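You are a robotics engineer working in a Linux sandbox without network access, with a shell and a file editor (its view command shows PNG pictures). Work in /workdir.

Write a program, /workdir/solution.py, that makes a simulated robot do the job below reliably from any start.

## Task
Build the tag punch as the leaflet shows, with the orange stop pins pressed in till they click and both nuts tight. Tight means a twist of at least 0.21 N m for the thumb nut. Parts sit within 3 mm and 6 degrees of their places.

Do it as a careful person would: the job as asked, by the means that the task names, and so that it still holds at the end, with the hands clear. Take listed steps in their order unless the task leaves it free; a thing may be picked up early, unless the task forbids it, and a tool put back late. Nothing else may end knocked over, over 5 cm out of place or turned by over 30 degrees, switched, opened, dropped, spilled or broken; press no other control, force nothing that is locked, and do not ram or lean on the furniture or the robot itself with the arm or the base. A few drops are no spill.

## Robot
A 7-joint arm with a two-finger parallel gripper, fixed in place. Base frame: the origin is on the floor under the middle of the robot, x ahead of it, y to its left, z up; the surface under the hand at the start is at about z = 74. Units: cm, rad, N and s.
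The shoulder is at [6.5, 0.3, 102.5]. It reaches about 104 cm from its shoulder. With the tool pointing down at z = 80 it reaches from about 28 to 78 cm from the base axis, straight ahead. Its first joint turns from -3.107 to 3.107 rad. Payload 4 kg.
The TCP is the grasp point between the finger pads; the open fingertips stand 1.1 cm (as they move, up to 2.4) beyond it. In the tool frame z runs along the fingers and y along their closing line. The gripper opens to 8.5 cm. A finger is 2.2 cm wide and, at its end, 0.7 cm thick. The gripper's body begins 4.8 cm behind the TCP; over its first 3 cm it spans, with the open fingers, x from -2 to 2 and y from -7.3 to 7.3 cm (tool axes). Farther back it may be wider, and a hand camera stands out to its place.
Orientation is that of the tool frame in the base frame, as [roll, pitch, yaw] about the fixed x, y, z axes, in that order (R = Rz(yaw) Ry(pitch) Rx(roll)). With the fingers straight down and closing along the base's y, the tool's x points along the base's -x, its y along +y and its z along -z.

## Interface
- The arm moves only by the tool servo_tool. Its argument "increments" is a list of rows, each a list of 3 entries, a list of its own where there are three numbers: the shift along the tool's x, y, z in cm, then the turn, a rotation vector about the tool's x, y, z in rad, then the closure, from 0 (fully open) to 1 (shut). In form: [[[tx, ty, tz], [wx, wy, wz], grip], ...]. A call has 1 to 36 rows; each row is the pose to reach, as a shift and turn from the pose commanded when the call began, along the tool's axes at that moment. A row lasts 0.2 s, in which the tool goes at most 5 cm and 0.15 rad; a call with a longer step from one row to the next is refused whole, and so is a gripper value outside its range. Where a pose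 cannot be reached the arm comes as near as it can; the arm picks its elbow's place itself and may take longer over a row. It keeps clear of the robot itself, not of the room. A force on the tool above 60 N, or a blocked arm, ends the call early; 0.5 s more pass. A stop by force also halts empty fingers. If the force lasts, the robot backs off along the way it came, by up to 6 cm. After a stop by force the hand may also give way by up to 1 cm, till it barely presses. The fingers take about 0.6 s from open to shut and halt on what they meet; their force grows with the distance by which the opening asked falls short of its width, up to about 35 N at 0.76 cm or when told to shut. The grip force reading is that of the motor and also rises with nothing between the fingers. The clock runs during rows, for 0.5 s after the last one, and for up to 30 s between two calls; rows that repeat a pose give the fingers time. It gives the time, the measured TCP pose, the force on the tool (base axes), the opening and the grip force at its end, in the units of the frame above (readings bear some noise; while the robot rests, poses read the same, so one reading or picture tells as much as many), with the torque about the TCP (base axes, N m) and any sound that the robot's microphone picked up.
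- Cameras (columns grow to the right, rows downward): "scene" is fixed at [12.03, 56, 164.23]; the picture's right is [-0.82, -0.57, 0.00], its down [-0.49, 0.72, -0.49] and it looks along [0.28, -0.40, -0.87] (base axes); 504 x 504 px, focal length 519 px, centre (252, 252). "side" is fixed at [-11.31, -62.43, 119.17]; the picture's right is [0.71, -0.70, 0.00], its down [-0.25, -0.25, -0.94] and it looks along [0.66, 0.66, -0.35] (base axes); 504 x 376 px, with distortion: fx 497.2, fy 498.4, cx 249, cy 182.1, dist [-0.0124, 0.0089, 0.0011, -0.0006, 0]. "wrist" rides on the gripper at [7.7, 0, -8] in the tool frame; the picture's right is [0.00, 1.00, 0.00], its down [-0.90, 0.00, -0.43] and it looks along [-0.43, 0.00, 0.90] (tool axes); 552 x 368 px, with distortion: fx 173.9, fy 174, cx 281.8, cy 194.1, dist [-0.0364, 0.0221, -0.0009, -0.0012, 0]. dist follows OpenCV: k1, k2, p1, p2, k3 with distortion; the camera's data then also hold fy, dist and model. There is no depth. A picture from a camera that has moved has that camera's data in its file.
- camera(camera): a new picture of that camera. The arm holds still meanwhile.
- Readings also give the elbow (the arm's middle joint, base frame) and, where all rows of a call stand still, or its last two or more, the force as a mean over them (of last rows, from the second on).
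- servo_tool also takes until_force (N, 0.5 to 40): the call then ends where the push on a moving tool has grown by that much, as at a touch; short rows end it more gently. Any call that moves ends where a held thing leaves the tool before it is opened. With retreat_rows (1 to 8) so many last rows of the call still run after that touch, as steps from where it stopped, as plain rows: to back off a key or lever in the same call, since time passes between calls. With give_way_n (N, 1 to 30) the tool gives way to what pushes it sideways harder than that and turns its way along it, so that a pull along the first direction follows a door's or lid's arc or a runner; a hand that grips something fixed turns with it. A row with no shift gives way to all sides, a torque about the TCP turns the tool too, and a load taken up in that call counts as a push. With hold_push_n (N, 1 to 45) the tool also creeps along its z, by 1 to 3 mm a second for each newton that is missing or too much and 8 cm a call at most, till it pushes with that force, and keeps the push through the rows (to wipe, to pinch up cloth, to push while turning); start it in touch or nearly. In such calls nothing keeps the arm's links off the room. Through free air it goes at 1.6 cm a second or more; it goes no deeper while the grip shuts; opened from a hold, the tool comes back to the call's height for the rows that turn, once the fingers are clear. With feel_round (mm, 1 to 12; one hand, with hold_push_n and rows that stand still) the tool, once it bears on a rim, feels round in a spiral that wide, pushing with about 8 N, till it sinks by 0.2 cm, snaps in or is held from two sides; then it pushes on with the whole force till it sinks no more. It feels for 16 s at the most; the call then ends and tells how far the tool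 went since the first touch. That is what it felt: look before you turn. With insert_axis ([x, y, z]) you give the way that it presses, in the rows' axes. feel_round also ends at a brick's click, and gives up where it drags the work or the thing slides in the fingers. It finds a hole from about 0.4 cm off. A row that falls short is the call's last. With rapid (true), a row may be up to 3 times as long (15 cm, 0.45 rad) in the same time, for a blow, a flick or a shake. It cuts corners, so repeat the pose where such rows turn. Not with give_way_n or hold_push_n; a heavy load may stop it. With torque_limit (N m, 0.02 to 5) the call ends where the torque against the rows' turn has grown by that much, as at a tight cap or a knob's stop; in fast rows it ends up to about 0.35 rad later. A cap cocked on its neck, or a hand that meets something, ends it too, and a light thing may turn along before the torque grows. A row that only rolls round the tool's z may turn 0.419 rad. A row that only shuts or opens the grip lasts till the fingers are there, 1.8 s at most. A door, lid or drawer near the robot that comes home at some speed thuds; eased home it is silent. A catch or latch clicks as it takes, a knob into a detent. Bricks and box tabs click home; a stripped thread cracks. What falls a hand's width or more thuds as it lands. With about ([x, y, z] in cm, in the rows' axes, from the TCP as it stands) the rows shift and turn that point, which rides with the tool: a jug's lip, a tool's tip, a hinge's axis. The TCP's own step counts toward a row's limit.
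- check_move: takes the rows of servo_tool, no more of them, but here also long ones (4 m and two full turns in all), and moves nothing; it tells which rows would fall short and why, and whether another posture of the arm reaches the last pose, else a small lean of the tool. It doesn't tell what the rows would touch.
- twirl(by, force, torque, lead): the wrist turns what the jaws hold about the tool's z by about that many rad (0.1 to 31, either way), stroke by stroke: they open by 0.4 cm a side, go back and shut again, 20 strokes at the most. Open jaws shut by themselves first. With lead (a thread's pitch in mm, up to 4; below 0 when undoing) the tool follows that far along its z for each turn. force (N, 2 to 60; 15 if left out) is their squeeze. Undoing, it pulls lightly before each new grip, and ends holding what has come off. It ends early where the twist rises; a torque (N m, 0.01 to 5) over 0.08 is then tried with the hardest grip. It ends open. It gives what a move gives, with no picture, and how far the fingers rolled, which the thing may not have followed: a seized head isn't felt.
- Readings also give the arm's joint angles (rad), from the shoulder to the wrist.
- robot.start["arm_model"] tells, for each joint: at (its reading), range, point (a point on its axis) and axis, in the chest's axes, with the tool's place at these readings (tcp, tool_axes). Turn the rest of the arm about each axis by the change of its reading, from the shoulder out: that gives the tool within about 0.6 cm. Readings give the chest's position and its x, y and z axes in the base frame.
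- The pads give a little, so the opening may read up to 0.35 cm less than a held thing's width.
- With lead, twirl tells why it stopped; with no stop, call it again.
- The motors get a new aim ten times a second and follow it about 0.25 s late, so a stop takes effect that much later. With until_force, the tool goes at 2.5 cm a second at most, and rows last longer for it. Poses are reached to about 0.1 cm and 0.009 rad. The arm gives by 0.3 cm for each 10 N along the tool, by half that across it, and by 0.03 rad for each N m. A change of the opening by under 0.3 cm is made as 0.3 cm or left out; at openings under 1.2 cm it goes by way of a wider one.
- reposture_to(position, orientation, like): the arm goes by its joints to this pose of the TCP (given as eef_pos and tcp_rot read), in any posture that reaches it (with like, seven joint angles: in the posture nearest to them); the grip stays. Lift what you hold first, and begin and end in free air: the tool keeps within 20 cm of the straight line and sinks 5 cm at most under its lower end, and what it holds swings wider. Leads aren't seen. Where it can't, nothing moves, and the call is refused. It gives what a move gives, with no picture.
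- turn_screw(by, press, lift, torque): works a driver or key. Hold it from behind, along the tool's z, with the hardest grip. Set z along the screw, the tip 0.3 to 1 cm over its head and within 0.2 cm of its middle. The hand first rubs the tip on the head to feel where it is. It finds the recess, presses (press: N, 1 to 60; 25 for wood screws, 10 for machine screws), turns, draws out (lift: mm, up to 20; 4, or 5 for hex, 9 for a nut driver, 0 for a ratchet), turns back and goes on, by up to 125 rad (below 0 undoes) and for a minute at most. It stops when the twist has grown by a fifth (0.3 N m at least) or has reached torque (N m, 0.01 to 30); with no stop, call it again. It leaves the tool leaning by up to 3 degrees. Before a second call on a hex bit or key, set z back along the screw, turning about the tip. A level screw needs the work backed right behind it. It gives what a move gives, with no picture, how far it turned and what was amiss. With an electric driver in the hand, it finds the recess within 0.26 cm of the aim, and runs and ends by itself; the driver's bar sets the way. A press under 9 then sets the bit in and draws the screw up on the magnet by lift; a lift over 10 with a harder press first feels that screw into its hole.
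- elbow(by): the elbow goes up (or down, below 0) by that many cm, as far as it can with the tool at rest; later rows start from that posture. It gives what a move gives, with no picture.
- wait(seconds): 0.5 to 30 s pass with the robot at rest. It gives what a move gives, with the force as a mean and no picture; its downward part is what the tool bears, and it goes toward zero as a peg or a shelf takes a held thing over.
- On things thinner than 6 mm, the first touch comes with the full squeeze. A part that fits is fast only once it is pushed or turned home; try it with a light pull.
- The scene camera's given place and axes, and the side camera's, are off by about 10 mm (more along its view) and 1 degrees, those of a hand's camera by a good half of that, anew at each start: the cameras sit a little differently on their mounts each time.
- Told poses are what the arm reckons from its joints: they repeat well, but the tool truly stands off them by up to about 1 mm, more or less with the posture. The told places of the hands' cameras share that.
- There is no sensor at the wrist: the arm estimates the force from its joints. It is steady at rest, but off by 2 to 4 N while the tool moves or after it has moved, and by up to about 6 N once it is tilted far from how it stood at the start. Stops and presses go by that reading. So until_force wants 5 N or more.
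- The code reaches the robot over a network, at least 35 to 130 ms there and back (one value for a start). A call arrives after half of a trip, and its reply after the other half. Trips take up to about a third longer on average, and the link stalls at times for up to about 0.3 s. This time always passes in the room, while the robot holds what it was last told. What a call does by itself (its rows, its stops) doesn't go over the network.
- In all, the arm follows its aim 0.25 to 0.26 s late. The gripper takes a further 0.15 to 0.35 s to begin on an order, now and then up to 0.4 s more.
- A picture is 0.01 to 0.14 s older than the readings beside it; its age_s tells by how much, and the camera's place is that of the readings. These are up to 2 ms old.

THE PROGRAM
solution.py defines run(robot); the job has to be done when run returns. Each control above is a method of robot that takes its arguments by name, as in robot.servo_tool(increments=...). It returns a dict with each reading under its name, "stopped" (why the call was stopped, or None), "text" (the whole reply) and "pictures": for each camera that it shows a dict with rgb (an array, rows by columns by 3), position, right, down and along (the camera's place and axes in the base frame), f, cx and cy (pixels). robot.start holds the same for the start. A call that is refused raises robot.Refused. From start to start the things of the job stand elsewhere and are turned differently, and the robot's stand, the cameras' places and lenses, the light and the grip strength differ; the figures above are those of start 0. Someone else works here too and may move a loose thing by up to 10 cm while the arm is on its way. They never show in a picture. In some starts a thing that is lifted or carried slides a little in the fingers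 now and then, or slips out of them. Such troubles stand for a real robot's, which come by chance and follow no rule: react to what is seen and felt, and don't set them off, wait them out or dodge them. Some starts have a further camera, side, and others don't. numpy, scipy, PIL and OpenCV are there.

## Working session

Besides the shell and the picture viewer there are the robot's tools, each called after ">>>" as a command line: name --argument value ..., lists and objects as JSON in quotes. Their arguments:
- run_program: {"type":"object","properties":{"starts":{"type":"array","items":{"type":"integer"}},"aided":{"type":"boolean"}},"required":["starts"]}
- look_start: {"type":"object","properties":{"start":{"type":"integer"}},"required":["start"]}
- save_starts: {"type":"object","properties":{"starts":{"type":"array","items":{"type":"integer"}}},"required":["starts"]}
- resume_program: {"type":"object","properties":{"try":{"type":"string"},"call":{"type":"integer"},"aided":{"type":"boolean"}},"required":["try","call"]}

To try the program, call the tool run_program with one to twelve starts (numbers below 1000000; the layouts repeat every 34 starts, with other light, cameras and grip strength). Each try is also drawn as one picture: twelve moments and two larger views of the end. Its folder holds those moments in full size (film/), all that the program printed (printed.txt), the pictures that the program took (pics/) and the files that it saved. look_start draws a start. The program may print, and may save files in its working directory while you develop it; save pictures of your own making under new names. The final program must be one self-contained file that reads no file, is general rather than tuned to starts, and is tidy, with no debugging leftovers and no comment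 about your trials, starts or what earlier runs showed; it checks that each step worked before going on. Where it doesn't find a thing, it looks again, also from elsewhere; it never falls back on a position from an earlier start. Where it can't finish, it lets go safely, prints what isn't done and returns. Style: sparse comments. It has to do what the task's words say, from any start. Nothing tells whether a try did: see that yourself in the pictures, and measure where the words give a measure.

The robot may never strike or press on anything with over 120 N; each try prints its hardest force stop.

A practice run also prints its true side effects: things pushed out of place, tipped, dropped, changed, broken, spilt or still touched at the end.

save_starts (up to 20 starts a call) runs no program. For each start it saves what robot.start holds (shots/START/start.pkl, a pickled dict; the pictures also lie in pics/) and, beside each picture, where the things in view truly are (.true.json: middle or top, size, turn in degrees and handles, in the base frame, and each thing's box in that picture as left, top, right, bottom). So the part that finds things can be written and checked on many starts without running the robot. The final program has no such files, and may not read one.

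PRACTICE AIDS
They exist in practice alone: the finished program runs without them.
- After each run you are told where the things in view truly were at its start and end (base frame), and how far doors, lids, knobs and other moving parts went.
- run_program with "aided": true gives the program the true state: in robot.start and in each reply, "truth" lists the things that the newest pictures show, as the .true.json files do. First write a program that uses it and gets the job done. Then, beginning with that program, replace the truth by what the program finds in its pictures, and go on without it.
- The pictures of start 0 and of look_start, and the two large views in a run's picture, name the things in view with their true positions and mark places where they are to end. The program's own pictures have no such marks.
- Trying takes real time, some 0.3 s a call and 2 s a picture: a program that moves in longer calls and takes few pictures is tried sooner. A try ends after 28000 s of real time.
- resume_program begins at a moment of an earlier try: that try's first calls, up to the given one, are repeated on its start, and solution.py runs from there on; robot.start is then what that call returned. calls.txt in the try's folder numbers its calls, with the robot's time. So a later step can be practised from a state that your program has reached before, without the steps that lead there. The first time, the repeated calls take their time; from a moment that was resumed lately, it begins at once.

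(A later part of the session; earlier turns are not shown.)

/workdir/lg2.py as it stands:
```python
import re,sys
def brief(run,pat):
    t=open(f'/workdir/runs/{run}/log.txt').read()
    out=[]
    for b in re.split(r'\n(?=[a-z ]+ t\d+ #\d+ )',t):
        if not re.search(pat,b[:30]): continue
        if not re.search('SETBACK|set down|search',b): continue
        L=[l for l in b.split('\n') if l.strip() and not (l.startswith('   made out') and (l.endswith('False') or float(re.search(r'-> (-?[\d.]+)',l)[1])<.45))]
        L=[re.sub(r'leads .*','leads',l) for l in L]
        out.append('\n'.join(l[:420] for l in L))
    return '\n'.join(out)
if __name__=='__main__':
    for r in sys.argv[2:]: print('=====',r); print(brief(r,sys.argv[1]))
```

```bash
cd /workdir && cat src/60_job.py
```

```text
# ---------------------------------------------------------------- the job

class Job:
    def __init__(self, robot):
        self.robot = robot
        self.arm = Arm(robot)
        self.camera = Camera(robot, self.arm)
        self.bench = Bench()
        self.planner = Planner(self.arm, self.bench)
        self.todo = list(SEATS)
        self.held = None
        self.doubt = None  # the kind of part that was last not where it should be, and where that was
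        self.misses = []  # the places of such doubts since a part was last fitted
        self.rolled = {}  # how far each nut has been turned
        self.views = []  # the last survey's pictures, till a part is taken
        self.surveys = 0

    # ---- getting about

    def load(self, hand=Pose()):
        return [solid.placed(hand) for solid in self.held.solids] if self.held else []

    def safe_height(self, hand):
        """The height of the TCP at which fingers and load pass over the studs."""
        return TABLE + STUD_TOP + 1.5 + hand.p[2] - lowest(self.load() + finger_solids(0), hand)

    def travel(self, goal):
        arm, obstacles = self.arm, self.bench.obstacles()
        for extra in (0, 5, 10, 15, 20):
            up, down = (arm.shaft(pose, self.safe_height(pose) + extra) for pose in (arm.aim, goal))
            arc = arm.arc(up[-1], down[-1])
            if obstacles.least_room(arc, arm.opening, self.load(), 1.0) >= 1.0:
                break
        arrived = arm.run(up + up[-1:] + arc + down[::-1])
        self.check_hold()
        if not arrived:
            raise Setback("the arm stopped on its way", goal)

    def shift_to(self, goal):
        """Goes straight to a pose close by, or else over the top."""
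        arm = self.arm
        hands = between(arm.aim, goal, 1.0)
        if (len(hands) < 13 and abs(arm.twist(goal) - arm.joints[6]) < 2
                and self.bench.obstacles().least_room(hands, arm.opening, enough=AMPLE) >= AMPLE):
            arm.move(goal)
        else:
            self.travel(goal)

    def rise(self, z):
        self.arm.run(self.arm.shaft(self.arm.aim, z))

    def straighten(self):
        """Takes the arm back to its elbow-up posture if it has strayed from it."""
        arm = self.arm
        if arm.joints[1] > -0.1 and abs(arm.joints[2]) < 0.8 and abs(arm.joints[4]) < 2.2 and abs(arm.joints[6]) < 2.95:
            return
        note("unwind", arm.joints)  #D
        self.rise(110)
        azimuth = arm.polar(arm.aim.p)[0]
        for azimuth, radius in ((azimuth, 42), (azimuth, 50), (0.3, 42), (0.3, 50)):
            try:
                return arm.unwind(Pose(arm.point(azimuth, radius, 110), hand_axes(azimuth)))
            except self.robot.Refused:
                continue

    # ---- looking about

    def survey(self):
        """Sweeps the table with the hand camera, each time from somewhat other places; gives close pictures of the base."""
        arm = self.arm
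        self.rise(108)
        self.straighten()
        azimuths = np.radians([-45, -12, 21, 54, 87]) + (0, 0.2, -0.15)[self.surveys % 3]
        if arm.polar(arm.aim.p)[0] > 0.4:
            azimuths = azimuths[::-1]
        self.surveys += 1
        self.views = []
        for radius, lean, sweep in ((42, 0, azimuths), (56, 0.45, azimuths[::-1])):
            for azimuth in sweep:
                arm.run(arm.arc(arm.aim, Pose(arm.point(azimuth, radius, 108), hand_axes(azimuth, lean))))
                self.views.append(self.camera.look())
        first = self.bench.base is None
        self.bench.lay_out(self.views)
        # Close pictures of the base from several sides also settle how the camera sits on the hand.
        close = self.look_round(self.bench.base.middle, 16.5)
        self.bench.refit_base(self.views + close, calibrate=first)
        note("mount", self.camera.mount.p, turn_of(self.camera.mount.R))  #D
        return close

    def look_round(self, place, height):
        """Pictures of a place from four sides."""
        arm, obstacles, views = self.arm, self.bench.obstacles(), []
        for twist in np.copysign(1, arm.joints[6]) * np.array([2.2, 0.75, -0.75, -2.2]) + (0.3, 0, -0.3)[self.surveys % 3]:
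            heading = arm.polar(place)[0] + twist
            hands = [arm.drawn_in(Pose((*place[:2], TABLE + z), hand_axes(heading)).moved(-2 * flat(heading)))
                     for z in (height, 16.5, 24)]
            hand = next((hand for hand in hands if arm.reaches(hand) and obstacles.room(hand, arm.opening) > 1.5), None)
            if hand:
                self.shift_to(hand)
                views.append(self.camera.look())
        return views

    def missed(self, thing):
        """How often a part has been sought in vain just here: it may be something else that looks alike."""
        return sum(np.linalg.norm(thing.middle - place) < 1.5 for place in self.misses)

    def round_up(self, kind):
        """Searches for the parts of a kind if one has gone astray or none is known."""
        bench, near = self.bench, self.bench.base.middle
        wanted = sum(seat.kind is kind for seat in self.todo)

        def known():
            return [thing for thing in bench.loose if thing.kind is kind]

        def lacking():
            return sum(self.missed(thing) < 2 for thing in known()) < wanted

        places = []
        if self.doubt and self.doubt[0] is kind:
            near = self.doubt[1]
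            places = sorted((thing.middle for thing in known()), key=lambda place: apart(place, near)) + [near]
            bench.loose = [thing for thing in bench.loose if thing.kind is not kind]
        self.doubt = None
        if not known() and not self.views:
            self.recover()
        if known():
            return
        self.arm.jaws(8.5)
        visited = []
        for place in places + bench.leads(kind, self.views, near):
            if lacking() and len(visited) < 8 and all(apart(place, other) > 4 for other in visited):
                visited.append(place)
                note("\n  search at", place.round(1), "#%d" % len(_tape))  #D
                views = self.look_round(place, 9)
                while len(views) > 1 and lacking() and bench.make_out(kind, views, place):
                    pass
        if not known():
            self.doubt = kind, near
            raise Setback(f"a {kind.name} is nowhere to be seen")

    # ---- taking a part

    def fetch(self, seat):
        """Takes a part for this seat. If it lies awkwardly, it or its neighbour is first moved elsewhere."""
        kind = seat.kind
        for _ in range(5):
            self.round_up(kind)
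            self.straighten()
            things = sorted((thing for thing in self.bench.loose if thing.kind is kind),
                            key=lambda thing: 30 * self.missed(thing) + apart(thing.middle, self.bench.base.middle))
            for thing in things:
                grip = self.planner.to_seat(thing, seat)
                if grip:
                    return self.take(thing, grip)
            if not (any(map(self.put_aside, things + self.bench.crowding(things))) or self.drag(things[0])):
                break
        self.doubt = kind, things[0].middle
        raise Setback(f"no {kind.name} lies where the fingers can take it")

    def put_aside(self, thing):
        """Moves a part to a bare place, if there is a grip for that."""
        grip = self.planner.to_table(thing, False) or (thing.fallen and self.planner.to_table(thing, True))
        if grip:
            self.take(thing, grip)
            self.set_down(grip.hold)
        return bool(grip)

    def drag(self, thing):
        """Draws a part out of a corner with the shut fingertips, if there is room for that."""
        arm, way = self.arm, self.planner.way_out(thing)
        if way:
            hand, shift = way
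            note("\n  drag", thing.middle.round(1), shift.round(1), "tilt %.1f" % hand.tilt, end=" ")  #D
            self.doubt = thing.kind, thing.middle + shift / 2
            arm.jaws(0)
            self.travel(hand.raised(4))
            arm.move(hand.raised(1.2), step=1)
            self.touch_down(hand.p[2] - 0.5)
            arm.ease(arm.aim.moved(shift), limit=6)
            arm.line(arm.aim.raised(3), step=0.8)
            self.withdraw()
        return bool(way)

    def take(self, thing, grip):
        arm, kind, width = self.arm, thing.kind, thing.kind.across(grip.hold)
        self.doubt, views = (kind, thing.middle), []

        def look_again():
            views.append(self.camera.look())
            if not self.bench.refit(thing, views):
                raise Setback(f"the {kind.name} is not where it was seen")

        note("at", thing.pose.p.round(1), "lean %.1f/%.1f along %.1f gap %.2f twist %.1f" % (grip.hand(thing.pose).tilt, np.arcsin(grip.hold.R[0, 2]), grip.hold.inverse().at((0, 0, finger_reach(kind.width)))[0], (grip.opening - width) / 2, arm.twist(grip.hand(thing.pose))), end=" ")  #D
        arm.jaws(grip.opening)
        self.travel(arm.drawn_in(grip.hand(thing.pose).raised(9)))
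        look_again()
        closing = grip.hand(thing.pose).R[:, 1]
        off = (1.2 + (kind.width if thing.fallen else kind.height - kind.grip)) * unit(UP - closing * closing[2])
        arm.move(grip.hand(thing.pose).moved(off), step=1.5)
        look_again()
        grasp = grip.hand(thing.pose)
        arm.move(grasp.moved(off))
        if not arm.ease(grasp):
            if np.linalg.norm(arm.pose.p - grasp.p) > 0.3:
                raise Setback(f"the fingers met something on the way to the {kind.name}", grasp)
            arm.line(arm.aim.raised(0.1))
        self.bench.refit(thing, views + [self.camera.look()] * 2)
        arm.jaws(width - kind.squeeze)
        if not -0.6 < arm.opening - width < 0.25:
            arm.jaws(grip.opening)
            raise Setback(f"the fingers did not get the {kind.name}", grasp)
        x, _, z = arm.pose.local(thing.middle)
        self.held = Thing(kind, Pose((x, grip.hold.at(kind.centre)[1], z), grip.hold.R) * Pose(-kind.centre))
        self.bench.loose.remove(thing)
        self.doubt, self.views = None, []
        note("open", arm.opening, "held", (self.held.pose.p - grip.hold.p).round(2))  #D
        holes = self.bench.posts_through(thing)
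        if holes:
            self.draw_off(np.mean(holes, 0))
        arm.line(arm.aim.raised(4), step=0.6)
        self.check_hold()

    def draw_off(self, pivot):
        """Draws the held part off the posts. It is levelled first, since it would jam aslant."""
        arm = self.arm
        axis = (arm.pose * self.held.pose).R[:, 2]
        note("draw off", axis.round(2), end=" ")  #D
        arm.line(Pose(pivot, turn(np.cross(axis, UP))) * Pose(-pivot) * arm.aim, rest=1, touching=True)
        if not arm.ease(arm.aim.raised(TABLE + STUD_TOP + 1 - pivot[2])):
            raise Setback(f"the {self.held.kind.name} sticks on the posts")

    def check_hold(self):
        arm = self.arm
        if not self.held:
            return
        if arm.reply["stopped"]:
            arm.read(self.robot.wait(seconds=1))
        if arm.opening < self.held.kind.across(self.held.pose) - 0.75 or arm.reply["gripper_force"] < 3:
            kind, self.held = self.held.kind, None
            self.doubt = kind, arm.pose.p
            raise Setback(f"the {kind.name} slipped out of the fingers")

    def measure_hold(self, view):
        """Corrects the held part's pose in the hand; it may have slid or swung between the pads."""
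        kind, before = self.held.kind, self.held.pose
        others, expected = self.bench.screens(view.hand.p), view.hand * before
        pose, support = fit(kind, expected, [view], [0.15, 0.15, 0.005, 0.02, 0.02, 0.02], others, pivot=kind.centre)
        slack = [0.04, 0.1, 0.3, 0.02, 0.1, 0.02]
        slid = max((fit(kind, guess, [view], slack, others, reaches, kind.centre) for guess, reaches in
                    ((align(kind, expected, [view], (0, 0, 0.9), others), (2, 1.5, 1.5)), (expected, WIDE))),
                   key=lambda entry: entry[1])
        note("hold[%.2f %s %s | %.2f %s %.2f]" % (support, expected.local(pose.p).round(2), turn_of(expected.R.T @ pose.R).round(3), slid[1], expected.local(slid[0].p).round(2), turn_of(expected.R.T @ slid[0].R)[1]), end=" ")  #D
        if slid[1] > max(support + 0.2, 0.6):
            pose = slid[0]
            note("SLID", end=" ")  #D
        elif kind.round and not (kind is PUNCH and angle_between(pose, expected) > 0.03):
            pose = Pose(pose.p, expected.R)
        self.held.pose = view.hand.inverse() * pose
        snap(view, kind, view.hand * self.held.pose, others)  #D

    def set_down(self, hold):
        """Sets the held part down on a bare place, upright if the hold allows."""
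        arm, kind = self.arm, self.held.kind
        pose = (self.planner.way_down(kind, hold, arm.pose.p)
                or (kind.round and self.planner.way_down(kind, hold, arm.pose.p, lying=True)))
        if not pose:
            raise Setback(f"there is no place to set the {kind.name} down")
        note("\n  set down at", pose.p.round(1), "tilt %.1f twist %.1f" % (pose.tilt, arm.twist(pose * self.held.pose.inverse())), end=" ")  #D
        self.travel((pose * self.held.pose.inverse()).raised(4))
        if pose.tilt < 0.1:
            self.measure_hold(self.camera.look())
        hand = pose * self.held.pose.inverse()
        arm.move(hand.raised(1.2), step=1)
        self.touch_down(hand.p[2] - 1)
        self.release()
        if pose.tilt < 0.1:
            self.bench.loose.append(Thing(kind, pose))
        else:
            place = pose.at(kind.centre)
            arm.jaws(8.5)
            if not self.bench.make_out(kind, self.look_round(place, 9), place):
                self.doubt = kind, place

    def touch_down(self, floor):
        """Lowers the hand till it bears lightly on something, at most to the height floor."""
        arm = self.arm
        idle = arm.force[2]
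        arm.ease(arm.aim.raised(min(floor + 1.4 - arm.aim.p[2], -0.1)))
        while arm.force[2] - idle < 4.5 and arm.aim.p[2] > floor:
            if not arm.line(arm.aim.raised(-0.15), touching=True):
                break
        note("down %.2f F%s" % (arm.pose.p[2] - floor - 1, arm.force.round()))  #D
        self.check_hold()

    def release(self):
        arm = self.arm
        arm.relax()
        arm.jaws(self.held.kind.across(self.held.pose) + 0.8)
        self.held = None
        arm.move(arm.aim.raised(2.5), step=0.8)

    # ---- fitting it

    def place(self, seat):
        arm, bench, kind = self.arm, self.bench, seat.kind
        arm.clicked = False
        spin = self.planner.way_in(seat, self.held.pose, kind.width + 0.8)
        if spin is None:
            raise Setback(f"there is no room to bring the {kind.name} in")

        def hand(z):
            return bench.base.pose * seat.pose(z, spin) * self.held.pose.inverse()

        note("  spin %.2f twist %.1f" % (spin, arm.twist(hand(0))), end=" ")  #D
        over = seat.gates[0] + 3.5 if seat.gates[0] == BASE_TOP else STUD_TOP + 1.5
        ready = hand(over)
        if seat.gates[0] > BASE_TOP:
            obstacles, side = bench.obstacles(), bench.base.pose.R[:, 1]
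            sides = sorted((side, -side), key=lambda way: way @ ready.R[:, 0])
            ready = next((pose for pose in (ready.moved(7 * way) for way in sides)
                          if arm.reaches(pose) and obstacles.room(pose, arm.opening, self.load()) > 1.0), ready)
        self.travel(arm.drawn_in(ready))
        view = self.camera.look()
        self.measure_hold(view)
        bench.refit_base([view], self.load(view.hand))
        arm.move(arm.drawn_in(hand(over)))
        arm.move(hand(seat.gates[0] + 0.6), step=1.2, rest=1)
        if seat.gates[0] == BASE_TOP:
            view = self.camera.look()
            bench.refit_base([view], self.load(view.hand))
        stops = [gate + 0.3 for gate in seat.gates[1:]] + [seat.z + seat.drop]
        for gate, stop in zip(seat.gates, stops):
            self.thread(seat, hand, gate, stop)
        self.release()
        if not bench.filled(seat, [self.camera.look()]):
            self.doubt = kind, arm.pose.p
            raise Setback(f"the {kind.name} is not seen in its seat")

    def thread(self, seat, hand, gate, stop):
        """Pecks about till the held part passes the height gate, then lowers it to stop."""
        arm, kind = self.arm, seat.kind

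        def depth():
            return gate - self.bench.base.pose.local((arm.pose * self.held.pose).p)[2]

        for k in range(12):
            offset = 0.6 * seat.catch * np.sqrt(k) * flat(2.4 * k)
            arm.line(hand(gate + 0.3).moved(offset), step=0.3, rest=1)
            arm.line(hand(gate - 0.3).moved(offset), step=0.15, touching=True)
            if kind is PIN:
                arm.press(hand(gate).p + offset, min(24, 0.6 * arm.reply["gripper_force"]), hand(stop).p[2])
            self.check_hold()
            note("(%.1f %.1f %.1f F%.0f)" % (*(10 * (hand(gate) * self.held.pose).local((arm.pose * self.held.pose).p)), arm.force[2]), end="")  #D
            if kind is PIN:
                if arm.clicked or depth() > 0.22:
                    return
            elif depth() > 0.13:
                arrived = arm.ease(hand(stop).moved(offset), limit=10, step=0.3 if gate - stop < 1.5 else 0.5)
                note("->%.2f F%s" % (gate - depth(), arm.force.round()), end=" ")  #D
                if arrived or (depth() > 0.6 and gate == seat.gates[-1] and kind is not BUTTON):
                    return
                if depth() > 0.6:
                    break
            arm.line(hand(gate + 0.3).moved(offset), step=0.3, touching=True)
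        raise Setback(f"the {kind.name} did not go in")

    def over_seat(self, seat, z, opening):
        """The upright hand with its fingertips at the height z over a seat."""
        hold = Pose((z - seat.z - seat.drop + finger_reach(opening)) * UP, hand_axes(0)).inverse()
        spin = self.planner.way_in(seat, hold, opening + 0.8)
        if spin is None:
            raise Setback(f"there is no room over the {seat.kind.name}")
        return self.bench.base.pose * seat.pose(seat.z + seat.drop, spin) * hold.inverse()

    def finish(self, seat):
        """Books a part that is seen in its seat; a pin that has not clicked yet is pressed home first."""
        if seat.kind is PIN and not self.arm.clicked:
            self.press_home(seat)
        self.doubt, self.arm.clicked = None, False
        self.todo.remove(seat)
        self.bench.fitted.append(Thing(seat.kind, seat.pose(seat.z)))

    def press_home(self, seat):
        """Presses a pin with the shut fingertips till it clicks."""
        arm = self.arm
        home = self.over_seat(seat, seat.z + PIN.height, 0)
        arm.move(arm.aim.raised(1))
        arm.jaws(0)
        self.shift_to(home.raised(1.5))
        for _ in range(3):
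            arm.move(home.raised(0.8), step=0.4, rest=1)
            arm.press(home.p, 51, home.p[2] - 0.3)
            done = arm.clicked or arm.pose.p[2] < home.p[2] + 0.12
            arm.line(home.raised(2), step=0.5)
            if done:
                return
        raise Setback("the stop pin did not click")

    # ---- the nuts

    def turn_nut(self, seat):
        """Gives a nut up to two turns; tells whether it was tight already."""
        arm, rolled = self.arm, self.rolled.get(seat, 0.0)
        self.straighten()
        arm.jaws(NUT.width + 1.0)
        z = max(NUT_TIGHT, seat.z - rolled * LEAD / (2 * np.pi))
        self.shift_to(self.over_seat(seat, z + NUT.grip, NUT.width).raised(2.5))
        view = self.camera.look()
        self.bench.refit_base([view])
        seen = self.bench.sighted(seat, [view], z)
        grasp = self.over_seat(seat, z + NUT.grip, NUT.width)
        arm.move(grasp.raised(2.5), rest=1)
        if not arm.ease(grasp):
            raise Setback("the fingers met something on the way to the thumb nut", grasp)
        turned, tight = arm.twirl(12)
        self.rolled[seat] = rolled + turned
        note("twirl(%.1f z%.2f %s)" % (rolled + turned, arm.pose.p[2] - grasp.p[2] + z, arm.reply["stopped"]), np.round(arm.joints, 1))  #D
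        if tight and rolled + turned < 22 and seen and seen > NUT_TIGHT + 0.3:
            self.rolled[seat] = max(0.0, rolled + turned - arm.twirl(-4)[0])
            tight = False
        arm.jaws(NUT.width + 1.0)
        arm.move(arm.aim.raised(3.5), step=0.8)
        return tight and turned < 1.5

    def tighten(self):
        """Turns the nuts by turns, so that the head plate stays level, till neither gives any more."""
        firm = 0
        for seat in SEATS[-2:] * 9:
            firm = firm + 1 if self.turn_nut(seat) else 0
            if firm == 2:
                return
        raise Setback("the thumb nuts do not come tight")

    # ---- keeping on

    def withdraw(self):
        """Lifts the hand clear. A part that sticks on the way is left where it is."""
        arm = self.arm
        arm.aim = arm.pose
        top = self.safe_height(arm.pose)
        if self.held and apart(arm.pose.p, self.bench.base.middle) < 12 and arm.pose.p[2] < top - 1:
            if not arm.ease(arm.aim.raised(top - 1 - arm.aim.p[2]), limit=12) and arm.pose.p[2] < top - 2:
                self.doubt = self.held.kind, arm.pose.p
                self.release()
        self.rise(top)
        self.check_hold()

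    def recover(self):
        """Gets the hand clear and finds everything anew. A part that got away may have dropped into its seat."""
        self.withdraw()
        if self.held:
            self.straighten()
            self.set_down(self.held.pose)
        close, self.arm.clicked = self.survey(), False
        if self.doubt:
            for seat in [seat for seat in self.todo if seat.kind is self.doubt[0]]:
                if self.bench.filled(seat, close):
                    self.finish(seat)
        self.bench.take_stock(self.views, [seat.kind for seat in self.todo])

    def build(self):
        """Fits the parts in order and tightens the nuts; gives what is not done."""
        troubled, failures = True, 0
        while failures < 10:
            try:
                if troubled:
                    note("\nrecover t%.0f #%d" % (self.arm.reply["t"], len(_tape)), end=" ")  #D
                    self.recover()
                    troubled = False
                note("\n%s t%.0f #%d" % (self.todo[0].kind.name if self.todo else "tighten", self.arm.reply["t"], len(_tape)), end=" ")  #D
                if not self.todo:
                    self.tighten()
                    return []
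                seat = self.todo[0]
                self.fetch(seat)
                self.place(seat)
                self.finish(seat)
                failures, self.misses, self.planner.shunned = 0, [], []
            except (Setback, self.robot.Refused) as setback:
                print(f"Setback: {setback}.")
                note("\n  SETBACK #%d" % len(_tape), setback, extra(self.arm.reply))  #D
                troubled, failures = True, failures + (1 if self.todo else 3)
                self.misses += [self.doubt[1]] if self.doubt else []
                self.planner.shunned += filter(None, [getattr(setback, "hand", None)])
        return [seat.kind.name for seat in self.todo] + ["tightening the nuts"]

    def leave(self):
        try:
            if self.held:
                self.touch_down(TABLE)
                self.release()
        except Setback as setback:
            print(f"Setback: {setback}.")
        self.rise(104)


def run(robot):
    job = Job(robot)
    undone = job.build()
    job.leave()
    print("Not done: " + ", ".join(undone) if undone else "The tag punch is built.")
```

```bash
cd /workdir && python3 lg2.py 'die plate' 032_start77 | head -40; cat src/20_arm.py; cat dev.py
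```

```text
===== 032_start77
die plate t413 #250 at [ 5.6 59.2 75.2] lean 0.0/0.0 along 0.0 gap 0.70 twist -0.9 [1.00 [-0.03  0.   -0.  ]] [1.00 [ 0.02 -0.01 -0.  ]] [0.99 [-0.02 -0.    0.  ]] open 4.0 held [ 0.01  0.   -0.  ]
{#260 stopped in row 7: the held thing left the tool; the commanded pose is now the measured one} 
  SETBACK #261 the die plate slipped out of the fingers ['mean force: [0.51, 0.48, -0.67]']
die plate t476 #291 leads
  search at [ 6.1 58.6 75.6] #292
   made out 0.86 [ 5.7 58.2 75.4] -> 0.99 [ 6.1  58.62 75.61] [-0.  0.  1.] True
at [ 6.1 58.6 75.2] lean 0.0/0.0 along 0.0 gap 0.70 twist -0.9 [1.00 [ 0.01 -0.03 -0.03]] [1.00 [-0.01 -0.02  0.02]] [1.00 [-0.01  0.02  0.01]] open 4.0 held [0.01 0.   0.04]
  spin 0.00 twist 1.4 {#311 heard: thud stopped in row 11: the held thing left the tool; the commanded pose is now the measured one} 
  SETBACK #312 the die plate slipped out of the fingers ['mean force: [-0.95, 1.12, -0.08]']
die plate t569 #342 leads
  search at [13.6 58.  75. ] #343
   made out 0.82 [13.2 57.6 74.4] -> 0.99 [13.56 58.04 75.02] [ 0.27 -0.13  0.95] True
at [13.5 58.1 74.6] lean 0.3/0.0 along 0.0 gap 0.70 twist -0.3 [1.00 [ 0.03 -0.02 -0.04]] [1.00 [ 0.01  0.01 -0.  ]] [1.00 [-0.01 -0.01 -0.01]] open 4.0 held [-0.  0. -0.]
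  spin 0.00 twist 1.4 hold[0.88 [ 0.02 -0.04 -0.  ] [-0.008 -0.003 -0.002] | 0.88 [ 0.02 -0.04 -0.01] -0.00] base[0.92 [0.   0.01] -0.002] (-0.1 0.2 -2.7 F-3)->10.24 F[ 0. -0. -4.] (0.5 -0.3 -2.6 F-3)->8.03 F[ 1.  2. -4.] TILTED 0.61 [ 1.3  2.5 -4.4] [0.11, 0.03, -0.1]
  SETBACK #373 let go on the posts ['mean force: [0.59, 0.75, -1.37]']
die plate t686 #404 leads
  search at [26.9 45.2 84.5] #405
  search at [81.4 57.7 78.4] #413
  SETBACK #421 a die plate is nowhere to be seen []


# ---------------------------------------------------------------- the arm

class Arm:
    """Moves the tool in base coordinates and keeps the arm in its elbow-up posture."""
    UPPER, FORE, HAND = 42.08, 31.43, 30.95
    MOST_TWIST = 2.75

    def __init__(self, robot):
        self.robot = robot
        self.shoulder = np.array(robot.start["chest position"]) + [*robot.start["arm_model"]["point"][0][:2], 0]
        self.clicked = False
        self.read(robot.start)
        self.aim = self.pose
        self.closure = float(np.clip(1 - self.opening / 8.5, 0, 1))

    def read(self, reply):
        self.reply = reply
        self.pose = Pose(reply["eef_pos"], Rotation.from_euler("xyz", reply["tcp_rot"]).as_matrix())
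        self.opening = reply["opening"]
        self.force = np.array(reply["wrist_force"])
        self.joints = reply["joint angles"]
        self.clicked |= any(line.startswith("heard") and ("snap" in line or "click" in line)
                            for line in reply["text"].lower().splitlines())

    def polar(self, p):
        d = np.asarray(p)[:2] - self.shoulder[:2]
        return float(np.arctan2(d[1], d[0])), float(np.hypot(*d))

    def point(self, azimuth, radius, z):
        return np.array([*(self.shoulder + radius * flat(azimuth))[:2], z])

    def twist(self, pose):
        return wrap(pose.yaw - self.polar(pose.p)[0])

    def stretch(self, pose):
        return float(np.linalg.norm(pose.p - self.HAND * pose.R[:, 2] - self.shoulder))

    def reaches(self, pose):
        if not (25.2 < self.stretch(pose) < 72.3 and abs(self.twist(pose)) < self.MOST_TWIST - min(pose.tilt, 0.7)):
            return False
        if pose.tilt < 0.35:
            return True
        roll, bend, twist = self.posture(pose)[4:]
        return abs(roll) < 1.9 and 0.25 < bend < 1.9 and abs(twist) < 2.6

    def drawn_in(self, pose):
        """The pose, shifted toward or away from the shoulder till the arm reaches it."""
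        outward = flat(self.polar(pose.p)[0])
        for _ in range(80):
            stretch = self.stretch(pose)
            if 25.2 < stretch < 72.3:
                break
            pose = pose.moved(outward * (0.5 if stretch < 50 else -0.5))
        return pose

    def posture(self, pose):
        """The joint angles for a pose, with the elbow right above the line from shoulder to wrist."""
        wrist = pose.p - self.HAND * pose.R[:, 2]
        azimuth, radius = self.polar(wrist)
        d = np.clip(self.stretch(pose), 24.5, 73.4)
        elbow = np.arccos((d * d - self.UPPER ** 2 - self.FORE ** 2) / (2 * self.UPPER * self.FORE))
        shoulder = np.arctan2(radius, wrist[2] - self.shoulder[2]) - np.arcsin(self.FORE * np.sin(elbow) / d)
        hand = turn([0, -shoulder - elbow, 0]) @ turn(-azimuth * UP) @ pose.R
        return [azimuth, shoulder, 0.0, elbow, -np.arctan2(hand[1, 2], hand[0, 2]),
                np.arccos(np.clip(hand[2, 2], -1, 1)), np.arctan2(hand[2, 1], hand[2, 0])]

    def unwind(self, pose):
        self.read(self.robot.reposture_to(position=pose.p.tolist(), like=[float(q) for q in self.posture(pose)],
                                          orientation=Rotation.from_matrix(pose.R).as_euler("xyz").tolist()))
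        self.aim = pose

    def follow(self, poses, touching=False, **options):
        """Runs one row per pose; tells whether the last one was reached."""
        while poses:
            rows = []
            for pose in poses[:36]:
                spin = turn_of(self.aim.R.T @ pose.R)
                if np.linalg.norm(spin) > 2.8:
                    break
                rows.append([self.aim.local(pose.p).tolist(), spin.tolist(), self.closure])
            self.read(self.robot.servo_tool(increments=rows, **options))
            self.aim, poses = poses[len(rows) - 1], poses[len(rows):]
            miss, spin = self.pose.p - self.aim.p, turn_of(self.aim.R.T @ self.pose.R)
            if self.reply["stopped"] or "out of reach" in self.reply["text"]:
                self.aim = self.pose
                return False
            if not touching:
                # The commanded pose is not told, so its estimate is drawn toward the measured one.
                far = np.linalg.norm(miss) > 0.15 or np.linalg.norm(spin) > 0.012
                gain = 1.0 if far else 0.15
                self.aim = Pose(self.aim.p + gain * miss, self.aim.R @ turn(gain * spin))
                if np.linalg.norm(miss) > 1.0 or np.linalg.norm(spin) > 0.05:
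                    return False
        return True

    def line(self, goal, step=2.5, rest=0, **options):
        return self.follow(between(self.aim, goal, step) + [goal] * rest, **options)

    def move(self, goal, **options):
        if not self.line(goal, **options):
            raise Setback("the arm stopped short of its aim", goal)

    def ease(self, goal, limit=10, step=0.35):
        """Moves till the goal is reached or something resists; tells which. The force reading can stop it for nothing."""
        start, way = self.aim, unit(goal.p - self.aim.p)
        for _ in range(3):
            before = self.pose
            if not self.line(goal, step, touching=True, until_force=limit):
                self.aim = Pose(start.p + way * ((self.pose.p - start.p) @ way), goal.R)
            if (goal.p - self.pose.p) @ way < 0.15:
                return True
            if np.linalg.norm(self.pose.p - before.p) < 0.15:
                break
        return False

    def press(self, place, most, floor):
        """Pushes down over place till a click, that force or that height. The arm bends aside under load."""
        idle = self.force
        while not self.clicked and self.force[2] - idle[2] < most and self.pose.p[2] > floor:
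            x, y, _ = place - self.pose.p + 0.007 * (self.force - idle)
            if not self.line(self.aim.moved((x, y, -0.25)), step=0.1, touching=True) or self.aim.p[2] < floor - 3.4:
                break
            note("<%.2f %.2f %.2f F%s>" % (*(self.pose.p - place), (self.force - idle).round()), end="")  #D

    def relax(self):
        """Takes the load off whatever the hand bears on."""
        self.line(Pose(self.pose.p, self.aim.R), step=0.5, touching=True)

    def shaft(self, pose, z):
        """Poses from this one up to the height z: straight up as far as the arm reaches, then inward."""
        n = int(np.ceil(max(z - pose.p[2], 0) / 2.5))
        return [pose] + [self.drawn_in(pose.raised((z - pose.p[2]) * k / n)) for k in range(1, n + 1)]

    def arc(self, start, goal):
        """Poses along an arc about the shoulder, the hand turning the way that the last joint allows."""
        def split(pose):
            return (np.array([*self.polar(pose.p), pose.p[2], self.twist(pose)]),
                    turn_of(hand_axes(pose.yaw).T @ pose.R))
        (a, lean_a), (b, lean_b) = split(start), split(goal)
        a[3] = self.joints[6] + wrap(a[3] - self.joints[6])
        d = b - a
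        length = np.linalg.norm([d[0] * max(a[1], b[1]), d[1], d[2]])
        n = int(np.ceil(max(1, length / 3.5, (abs(d[0] + d[3]) + np.linalg.norm(lean_b - lean_a)) / 0.135)))
        poses = []
        for k in np.arange(1, n + 1) / n:
            azimuth, radius, z, twist = a + d * k
            axes = hand_axes(azimuth + twist) @ turn(lean_a + (lean_b - lean_a) * k)
            poses.append(self.drawn_in(Pose(self.point(azimuth, radius, z), axes)))
        return poses

    def run(self, poses):
        rows = []
        for a, b in zip([self.aim] + poses, poses):
            rows += between(a, b, 4.0)
        return self.follow(rows)

    def twirl(self, by):
        """Turns a nut; gives how far, and whether the twist rose to tight."""
        self.read(self.robot.twirl(by=by, force=20, torque=0.3 if by > 0 else 0.45, lead=np.copysign(1.25, by)))
        self.aim = self.pose
        return abs(self.reply["fingers rolled"]), "torque asked" in (self.reply["stopped"] or "")

    def jaws(self, opening):
        self.closure = float(np.clip(1 - opening / 8.5, 0, 1))
        self.follow([self.aim], touching=True)

# ---- development harness
import pickle as _pickle, traceback as _tb, time as _time
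np.set_printoptions(precision=3, suppress=True, linewidth=170)
View.image = property(lambda v: 255 * v.light ** (1 / 2.2))
_tf = open('tape.pkl', 'wb')
_log = open("log.txt", "w"); _snaps = []; _tape = []
def note(*a, **k): print(*a, **k, file=_log, flush=True)
def extra(L):
    return [l[:200] for l in L['text'].split('\n') if l.split(':')[0] not in ('t','eef_pos','tcp_rot','wrist_force','ft_torque','opening','gripper_force','joint angles','elbow','chest position','chest axes') and not l.startswith('joints allow')]
def snap(view, kind, pose, others, size=150, pad=12):
    u = view.project(view.edges(kind, pose, others)[0])
    c = view.project(pose.at(kind.body.frame.p)[None])[0]
    r = int(max(20, np.abs(u - c).max() + pad if len(u) else 0)); S = size / (2 * r)
    M = np.array([[S, 0, size / 2 - S * c[0]], [0, S, size / 2 - S * c[1]]])
    im = cv2.warpAffine(np.clip(255 * (view.image[..., ::-1] / 255) ** .8, 0, 255).astype(np.uint8), M, (size, size), flags=cv2.INTER_CUBIC)
    for w in u @ M[:, :2].T + M[:, 2]:
        if 0 <= w.min() and w.max() < size - 1: im[int(round(w[1])), int(round(w[0]))] = (255, 0, 255)
    cv2.putText(im, str(getattr(view, 'n', '')), (2, 12), 0, .4, (0, 255, 255), 1); _snaps.append(im)
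class _Tape:
    def __init__(s, robot): s._r = robot; s.start = robot.start; s.Refused = robot.Refused; s.n = 0; _pickle.dump(robot.start, _tf)
    def __getattr__(s, name):
        def call(**k):
            inj = False
            if name == 'servo_tool' and _drop[0] is not None and len(k['increments']) > 1:
                rows = k['increments']
                if _drop[0] < len(rows):
                    n = _drop[0]; g = max(0, 1 - (_J[0].arm.opening + 1.6) / 8.5)
                    k = dict(increments=rows[:n] + [[a, b, g] for a, b, _ in (rows + rows[-1:] * 2)[n:n + 3]]); _drop[0] = None; inj = True
                else: _drop[0] -= len(rows)
            try: r = getattr(s._r, name)(**k)
            except s.Refused as e: _tape.append(0); _pickle.dump((name, k, e.args), _tf); note("REFUSED", name, e); raise
            if inj: r = dict(r); r['stopped'] = 'injected drop'; r['text'] += '\nleft: injected'; _J[0].arm.closure = g
            keep = dict(r); keep['pictures'] = {c: {**p, 'rgb': cv2.imencode('.png', np.asarray(p['rgb']))[1]} for c, p in r.get('pictures', {}).items()}
            _tape.append(0); _pickle.dump((name, k, keep), _tf); _tf.flush()
            if name != 'camera':
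                x = [l for l in extra(r) if l.strip()]
                if any('heard' in l or 'reach' in l or 'left' in l for l in x) or (r['stopped'] and name != 'twirl' and 'until_force' not in k): note('{#%d' % len(_tape), *x, end='} ')
            return r
        return call
_look = Camera.look
def _look2(self, *a):
    v = _look(self, *a); v.n = len(_tape); j = _J[0]; b = j.bench; P = lambda p: (p.p.copy(), p.R.copy())
    _states[v.n] = dict(mount=P(j.camera.mount), to_hand=P(j.camera.to_hand), base=b.base and P(b.base.pose), leaflet=b.leaflet and P(b.leaflet.pose), outline=b.outline, clutter=b.clutter, held=j.held and (j.held.kind.name, P(j.held.pose)), opening=j.arm.opening, fitted=[(t.kind.name, P(t.pose)) for t in b.fitted], loose=[(t.kind.name, P(t.pose)) for t in b.loose])
    return v
_states = {}; _J = [None]; _drop = [None]; _init = Job.__init__
def _init2(s, r): _J[0] = s; _init(s, r)
Job.__init__ = _init2
Camera.look = _look2
_run = run
def run(robot):
    t0 = _time.time()
    try: _run(_Tape(robot))
    except Exception: note(_tb.format_exc()); print(_tb.format_exc()[-400:])
    finally:
        note('\nEND real %.0f s, calls %d, MB %d' % (_time.time() - t0, len(_tape), __import__('resource').getrusage(0).ru_maxrss / 1024))
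        _tf.close(); _pickle.dump(_snaps, open('snaps.pkl', 'wb')); _pickle.dump(_states, open('states.pkl', 'wb'))
_SIG = {0: [12.03, 56.0, 164.23], 1: [63.21, -36.69, 148.88], 2: [40.22, -23.82, 167.94], 3: [-2.1, 71.96, 163.16], 4: [-16.23, 34.62, 166.87], 5: [66.82, -35.15, 136.95], 6: [37.06, -34.59, 157.76], 7: [69.06, -11.52, 169.62], 8: [-75.62, 57.87, 155.75], 9: [49.82, -29.99, 153.52], 10: [-39.98, 51.31, 139.27], 11: [58.96, -40.76, 188.69], 12: [-35.85, 57.8, 156.79], 13: [62.16, -19.03, 152.54], 14: [11.9, -26.58, 219.37], 15: [25.57, -68.14, 160.15], 16: [10.45, -79.93, 193.23], 17: [15.83, 83.93, 136.41], 18: [50.54, -28.41, 144.36], 19: [55.36, -23.83, 165.42], 20: [57.87, -38.87, 149.35], 21: [-71.19, 60.13, 156.6], 22: [-42.28, 79.11, 176.92], 23: [-48.56, 51.77, 141.55], 24: [-25.79, 67.01, 157.24], 25: [-36.27, 60.91, 190.57], 26: [-34.83, 65.47, 152.12], 27: [74.1, -50.3, 180.91], 28: [-58.24, 65.25, 167.89], 29: [-19.95, 47.31, 146.68], 30: [-56.57, 74.63, 177.74], 31: [64.25, -39.31, 143.26], 32: [-52.23, 45.64, 160.31], 33: [-35.67, 63.49, 160.92]}
def start_of(robot): return min(_SIG, key=lambda s: np.abs(np.array(_SIG[s]) - robot.start["pictures"]["scene"]["position"]).sum())
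```

```bash
cd /workdir && cat src/45_bench.py
```

```text
# ---------------------------------------------------------------- what stands on the table

FIXED = 1e-3
WIDE = (8, 6, 4, 3, 2, 1.5, 1.5)
ROLLING = [FIXED, 0.3, 0.3, 0.1, FIXED, FIXED]


def solids_of(things):
    return [solid for thing in things for solid in thing.solids]


def settle(kind, pose, views, others):
    """Fits a part that rests near this pose. A plate may lie aslant."""
    if kind.round:
        return fit(kind, pose, views, [0.3, 0.3, 0.01, FIXED, FIXED, FIXED], others, (2, 1.5, 1.5))
    best = fit(kind, pose, views, [0.5, 0.5, 0.05, FIXED, FIXED, 0.04], others, WIDE[2:])
    if kind.stand and 0.2 < best[1] < (0.75 if kind.plain else 0.97):
        for roll, pitch in [(roll, pitch) for roll in (0, -0.3, 0.3) for pitch in (0, -0.09, 0.09)]:
            guess = level((*best[0].p[:2], TABLE + 0.6), best[0].yaw) * Pose(R=turn([roll, pitch, 0]))
            tried = fit(kind, guess, views, [0.5, 0.5, 0.6, 0.2, 0.06, 0.04], others, WIDE[1:])
            if tried[1] > best[1] + 0.02:
                best = tried
            if best[1] > 0.97:
                break
    return best


def fit_leaflet(guesses, views):
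    best = guesses[0], 0.0
    for guess in guesses:
        best = max(best, fit(LEAFLET, guess, views, [1, 0.5, 0.5, 0.02, FIXED, 0.03], (), WIDE), key=lambda entry: entry[1])
        if best[1] > 0.75:
            break
    note("leaflet %.2f" % best[1], best[0].p.round(1), round(best[0].yaw, 2))  #D
    return Thing(LEAFLET, best[0])


def attitudes(kind, yaw):
    """The ways in which a part may have come to rest."""
    if not kind.round:
        return [turn(yaw * UP) @ turn([roll, pitch, 0])
                for roll in (0, -0.3, 0.3, -0.6, 0.6) for pitch in (0, -0.1, 0.1, -0.2, 0.2)]
    rings = ((0, 1), (0.45, 6), (1.0, 8), (1.5, 10)) if kind.reversible else ((0, 1), (0.3, 5), (1.45, 16), (1.9, 8), (np.pi, 1))
    return [turn(2 * np.pi * k / count * UP) @ turn([0, tilt, 0]) for tilt, count in rings for k in range(count)]


def plain_rest(kind, pose):
    """The upright pose, or the one lying on the bare table, that a round part's pose is close to, and its slack."""
    x, y, z = middle = pose.at(kind.centre)
    axis = pose.R[:, 2]
    if axis[2] > 0.95:
        on_table = z - kind.centre[2] < TABLE + 0.25
        yield Pose((x, y, TABLE) if on_table else middle - kind.centre), [0.3, 0.3, FIXED if on_table else 0.2] + [FIXED] * 3
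    elif abs(axis[2]) < 0.35 and z < TABLE + kind.width / 2 + 0.7:
        yield kind.lying(np.arctan2(axis[1], axis[0])).moved((x, y, TABLE)), ROLLING


def tumble(kind, guesses, views, others):
    """Fits a part freely from each of these guesses; gives the best pose, and how well it is borne out."""
    free = [0.5, 0.5, 0.5] + ([0.4, 0.4, FIXED] if kind.round else [0.2, 0.08, 0.05])

    def tried(pose, slack, reaches=(3, 2, 1.5, 1.5)):
        pose, support = fit(kind, pose, views, slack, others, reaches, kind.centre)
        sunk = TABLE - min(solid.placed(pose).skin(0.5)[:, 2].min() for solid in kind.solids)
        return support * min(1.0, 0.4 + likeness(kind, pose, views, others)) - max(sunk - 0.15, 0), pose

    first = sorted((tried(pose, free, (5, 3) if kind.round else WIDE[:4]) for pose in guesses), key=score_of)[::-1]
    support, pose = max((tried(pose, free) for _, pose in first[:5]), key=score_of)
    if kind.reversible and pose.R[2, 2] < 0:
        pose = pose * kind.flip
    if kind is PIN:
        support, pose = max((support, pose), tried(pose * kind.flip, free), key=score_of)
    # Where it fits nearly as well, a round part is taken to stand upright, or to lie on the bare table.
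    starts = [pose] + [guess for guess in guesses if kind in (PIN, PUNCH) and guess.tilt > 1.3]
    plain = [tried(*rest) for start in starts if kind.round for rest in plain_rest(kind, start)]
    if plain:
        plain_support, plain_pose = max(plain, key=score_of)
        if plain_support > support - (0.15 if kind in (PIN, PUNCH) else 0.08) or pose.R[2, 2] > 0.998:
            return max(support, plain_support), plain_pose
    return support, pose


def right_way_round(pin, views, others):
    """A pin's outline is much the same end for end; its bright shank tells."""
    this, other = (likeness(SHANK, pose, views, others + [PIN.body.placed(pose)]) for pose in (pin, pin * PIN.flip))
    note("shank %.2f %.2f" % (this, other), end="")  #D
    return pin * PIN.flip if other > this + 0.15 else pin


def in_the_open(punch, views):
    """Whether the table shows on both sides of a lying punch's shank."""
    shank, across = punch.at(np.outer(np.arange(0.5, 3.5, 0.5), UP)), 0.7 * unit(np.cross(punch.R[:, 2], UP))
    return all(np.mean([view.shade(view.project(side)[None], "green") for view in views]) > 0.6
               for side in (shank + across, shank - across))


class Bench:
    def __init__(self):
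        self.base = self.leaflet = self.outline = None
        self.loose, self.fitted, self.clutter, self.bare = [], [], np.zeros((0, 3)), []

    def stack(self, base=None):
        return [Thing(part.kind, (base or self.base.pose) * part.pose) for part in self.fitted]

    def things(self, but=None):
        return [thing for thing in [self.base, self.leaflet, *self.stack(), *self.loose] if thing is not but]

    def screens(self, near, but=None):
        """The solids that may hide a part at this place."""
        return solids_of(thing for thing in self.things(but) if apart(thing.middle, near) < 22)

    def obstacles(self, but=None):
        """What the hand has to keep clear of; not the part that it is to take, nor the rack right under that."""
        floor = lowest(but.kind.solids, but.pose) + 0.2 if but else TABLE
        return Obstacles(self.things(but), self.clutter[self.clutter[:, 2] > floor] + 0.2 * UP)

    def lay_out(self, views):
        """Finds the table top, the leaflet and the base; at first the base also serves to calibrate the camera."""
        plan = Plan(views, (35, 10), 85, 0.5)
        self.outline, leaflets = plan.table(), plan.leaflets()
        plan = Plan(views, (35, 10), 85, 0.5, Thing(LEAFLET, leaflets[0]).solids)
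        guesses = [level(pose.at(BASE.centre * (1, 1, 0)), pose.yaw + flip) * Pose(BASE.centre * (-1, -1, 0))
                   for _, pose in plan.peaks(BASE, Pose(), plan.mask(self.outline), 5) for flip in (0, np.pi)]
        if self.base:
            guesses = [self.base.pose] + [pose for pose in guesses if apart(pose.p, self.base.pose.p) < 16
                                          and angle_between(pose, self.base.pose) < np.pi / 2]
        camera = views[0].camera
        mount, found = camera.mount, []
        for guess in guesses:
            camera.mount = mount
            found.append((*fit(BASE, guess, views, [0.5, 0.5, 0.01, FIXED, FIXED, 0.03], solids_of(self.stack(guess)),
                               WIDE, calibrate=not self.base), camera.mount))
        pose, support, camera.mount = max(found, key=lambda entry: entry[1])
        note("base", [round(entry[1], 2) for entry in found], pose.p, round(pose.yaw, 3))  #D
        if support < (0.5 if self.base else 0.65):
            camera.mount = mount
            raise Setback("the base is not to be seen")
        self.base = Thing(BASE, level((*pose.p[:2], TABLE), pose.yaw))
        self.leaflet = fit_leaflet(leaflets, views)

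    def take_stock(self, views, kinds):
        """Finds these loose parts where they stand as laid out, the large ones first, and what else lies about."""
        self.loose, self.outline = [], Plan(views, (35, 10), 85, 0.5).table()
        self.leaflet = fit_leaflet([self.leaflet.pose], views)
        coarse, fine = (Plan(views, self.base.pose.p, 64, step, self.leaflet.solids) for step in (0.4, 0.25))
        self.bare = coarse.bare_places(self.outline)
        kinds = [BLOCK, STAND] + kinds
        for kind in sorted(dict.fromkeys(kinds), key=lambda kind: kind.round):
            plan, count = fine if kind.round else coarse, kinds.count(kind)
            covered = [thing for thing in [self.base, *self.loose] if thing.kind is not HOLDERS.get(kind)]
            allowed = plan.mask(self.outline) & ~plan.under(covered, 0.3)
            found = []
            for match, pose in plan.peaks(kind, Pose(kind.stand * UP), allowed, count + (7 if kind.round else 1 if kind.stand else 3)):
                if match > 0.25:
                    pose, support = settle(kind, pose, views, self.screens(pose.p))
                    found.append((support + 0.4 * match, support, pose))
            found.sort(key=lambda entry: -entry[0])
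            note("  ", kind.name, *["%.2f/%.2f" % (entry[1], (entry[0] - entry[1]) / 0.4) for entry in found[:count + 1]], end=";")  #D
            self.loose += [Thing(kind, pose) for _, support, pose in found[:count] if support > 0.55]
        self.clutter = np.zeros((0, 3))
        for colour, height in (("wood", 1.2), ("red", 2.4), ("blue", 2.4)):
            shown = (coarse.layer(colour, height)[0] > 0.5) & coarse.mask(self.outline) & ~coarse.under(self.things(), 0.5)
            shown = cv2.morphologyEx(shown.astype(np.uint8), cv2.MORPH_OPEN, np.ones((2, 2))) > 0
            self.clutter = np.vstack([self.clutter, coarse.cells[shown] + height * UP])
        note("clutter", len(self.clutter))  #D

    def patches(self, kind, views, near, span, step, count):
        """Maps what lies about near, without the known things of a part's colour, and finds patches like that part."""
        alike = [thing for thing in self.things() if thing.kind.colour in (kind.colour, "white")
                 or (thing.kind is BASE and kind.colour == "grey")]
        studs = [stud.placed(self.base.pose) for stud in STUDS if kind.colour == "grey"]
        covers = solids_of(thing for thing in self.stack() if thing.kind.colour != kind.colour)
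        plan = Plan(views, near, span, step, solids_of(alike) + studs, covers)
        x, y, _ = np.moveaxis(level(self.leaflet.pose.p, self.leaflet.pose.yaw).local(plan.cells), -1, 0)
        easel = (np.abs(x) < 22.5) & (y > 0)
        return plan.patches(kind, plan.mask(self.outline) & ~easel, plan.under([self.base], 0.5), count)

    def leads(self, kind, views, near):
        """Places where a missing part may lie, the likeliest first."""
        patches = self.patches(kind, views, near, *((48, 0.25, 20) if kind.round else (60, 0.5, 2)))
        found = [(score, pose.at(kind.centre)) for score, pose in patches]
        found.sort(key=lambda entry: apart(entry[1], near) / 80 - entry[0])
        note("leads", *["%.2f%s" % (score, place.round(1)) for score, place in found[:6]])  #D
        return [place for _, place in found]

    def borne(self, thing):
        """Whether a part in this pose would rest on something, and not lie within anything."""
        skin = np.vstack([solid.skin(0.4) for solid in thing.solids])
        others = self.screens(thing.middle)
        blocks = [solid for solid in others if not (solid.round and thing.kind.holes and solid.half[0] < 0.65)]
        gaps = np.min([skin[:, 2] - TABLE] + [solid.distance(skin) for solid in others], 0)
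        props = skin[gaps < 0.35, :2].astype(np.float32)
        steady = len(props) > 0 and cv2.pointPolygonTest(cv2.convexHull(props), thing.middle[:2].tolist(), True) > -1.5
        on_clutter = skin[:, 2].min() < TABLE + 2.9 and thing.solids[0].distance(self.clutter).min(initial=9) < 1.5
        return (steady or on_clutter) and all(solid.distance(thing.middle) > 0 for solid in blocks)

    def posts_through(self, thing):
        """The middles of those of a part's holes that have a post in them."""
        holes = [thing.pose.at((x, y, thing.kind.centre[2])) for x, y, _ in thing.kind.holes]
        return [hole for hole in holes for x in POSTS
                if apart(hole, self.base.pose.at((x, 0, 0))) < 0.6 and hole[2] < TABLE + STUD_TOP + 0.3]

    def crowding(self, things):
        """The other loose parts that lie close to these."""
        return [other for other in self.loose if other.kind not in (things[0].kind, BLOCK, STAND)
                and any(other.solids[0].distance(thing.middle) < 5 for thing in things)]

    def make_out(self, kind, views, place):
        """Looks for a part near place, in whatever attitude, and takes it into stock; tells whether it is there."""
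        others, starts, found = self.screens(place), [], []
        for match, patch in self.patches(kind, views, place, *((8, 0.15, 3) if kind.round else (22, 0.4, 1))):
            if patch.tilt > 1:
                starts.append((match, [patch * Pose(shift * UP) for shift in (0, -0.5, 0.5, -1, 1)]))
            else:
                middle = patch.at(kind.centre)
                starts.append((match, [Pose(middle, axes) * Pose(-kind.centre) for axes in attitudes(kind, patch.yaw)]))
        if not kind.round and apart(place, self.base.middle) < 12:
            starts.append((0.0, [self.base.pose.raised(z) for z in np.arange(BASE_TOP, STUD_TOP + 0.5, 0.6)]))
        for match, guesses in starts:
            support, pose = tumble(kind, guesses, views, others)
            if kind is PIN:
                pose = right_way_round(pose, views, others)
            thing, evidence = Thing(kind, pose, tuple(views)), support + 0.5 * match
            note("   made out %.2f" % match, guesses[0].at(kind.centre).round(1), "-> %.2f" % support, thing.middle.round(2), pose.R[:, 2].round(2), self.borne(thing))  #D
            shown = sum(len(view.edges(kind, pose, others)[0]) for view in views)
            clear = support > 0.6 or evidence > (0.66 if thing.faint and in_the_open(pose, views) else 0.85)
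            if shown > 40 and clear and self.borne(thing):
                found.append((evidence, thing))
        if found:
            thing = max(found, key=score_of)[1]
            for view in views: snap(view, kind, thing.pose, others)  #D
            self.loose.append(thing)
            self.clutter = self.clutter[thing.solids[0].distance(self.clutter) > 0.5]
        return bool(found)

    def sighted(self, seat, views, z):
        """The height at which a part is seen at its seat, where it should stand at z; None if it is not there."""
        kind, base = seat.kind, self.base.pose
        others = solids_of(thing for thing in [self.base, *self.stack()] if thing.kind is not NUT)
        slack = [0.02, 0.02, 0.3, FIXED, FIXED if kind.round else 0.03, 0.003]
        found = fit(kind, base * seat.pose(z), views, slack, others)
        if found[1] < 0.8:
            tried = [fit(kind, base * seat.pose(guess), views, slack, others)
                     for guess in np.arange(z - 0.8, seat.gates[0] + 0.5, 0.4)]
            found = max([found] + tried, key=lambda entry: entry[1] - 0.12 * (entry is not found))
        pose, support = found
        shade = likeness(kind, pose, views, others)
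        note("seen[%.2f %.2f %s]" % (support, shade, (base.local(pose.p) - (seat.x, seat.y, z)).round(2)), end=" ")  #D
        snap(views[0], kind, pose, others)  #D
        return base.local(pose.p)[2] if support > max(0.35, 0.68 - 0.5 * shade) and pose.tilt < 0.03 else None

    def filled(self, seat, views):
        """Whether a part is seen in this seat. A pin counts even if it still has to be pressed home."""
        proud = 0.3 * (seat.kind is PIN)
        z = self.sighted(seat, views, seat.z + proud)
        return z is not None and abs(z - seat.z - proud) < 0.27 + proud

    def refit(self, thing, views):
        """Corrects a loose part's pose by close pictures; tells whether the part still shows there."""
        kind, others, pose = thing.kind, self.screens(thing.middle, thing), thing.pose
        slack = [0.3, 0.3, 0.005, FIXED, FIXED, FIXED if kind.round else 0.03]
        if thing.rolling:
            slack = ROLLING
        elif thing.fallen:
            slack[2] = 0.3
        elif kind is HEAD_PLATE or (not kind.round and (pose.tilt > 0.02 or thing.views)):
            slack[2:5] = 0.2, 0.1, 0.03
        if not thing.fallen:
            pose = align(kind, pose, views, (0.5, 0.5, 0), others)
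        pose, support = fit(kind, pose, views + list(thing.views if thing.fallen else ()), slack, others, pivot=kind.centre)
        note("[%.2f %s]" % (support, (pose.p - thing.pose.p).round(2)), end=" ")  #D
        snap(views[-1], kind, pose, others)  #D
        newest = views[-1:] if len(views[-1].edges(kind, pose, others)[0]) > 20 else views
        support = fit(kind, pose, newest, [0.05, 0.05] + [FIXED] * 4, others, (1.5,))[1]
        # In the hand's shadow a dark part shows hardly any edges, and a shiny one loses its colour.
        if support < (0.25 if thing.faint else 0.42) and likeness(kind, pose, newest, others) < 0.6:
            return False
        thing.pose = pose
        return True

    def refit_base(self, views, load=(), calibrate=False):
        """Corrects the base's pose. One picture may show little of it, so a large shift has to fit much better."""
        others = [Solid(solid.frame, solid.half + 0.2, solid.round)
                  for solid in self.screens(self.base.middle, self.base) + list(load)]
        loose = [0.2, 0.2, 0.003, 1e-4, 1e-4, 0.02]
        slack = loose if len(views) > 1 else [0.05, 0.05, 0.003, 1e-4, 1e-4, 0.002]
        pose, support = fit(BASE, self.base.pose, views, slack, others, calibrate=calibrate)
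        if support < 0.6:
            shifted = fit(BASE, self.base.pose, views, loose, others, WIDE[1:])
            if shifted[1] > max(support + 0.2, 0.7):
                pose, support = shifted
        note("base[%.2f %s %.3f]" % (support, self.base.pose.local(pose.p)[:2].round(2), wrap(pose.yaw - self.base.pose.yaw)), end=" ")  #D
        if support < 0.45:
            raise Setback("the base is not where it was seen")
        self.base.pose = pose
```

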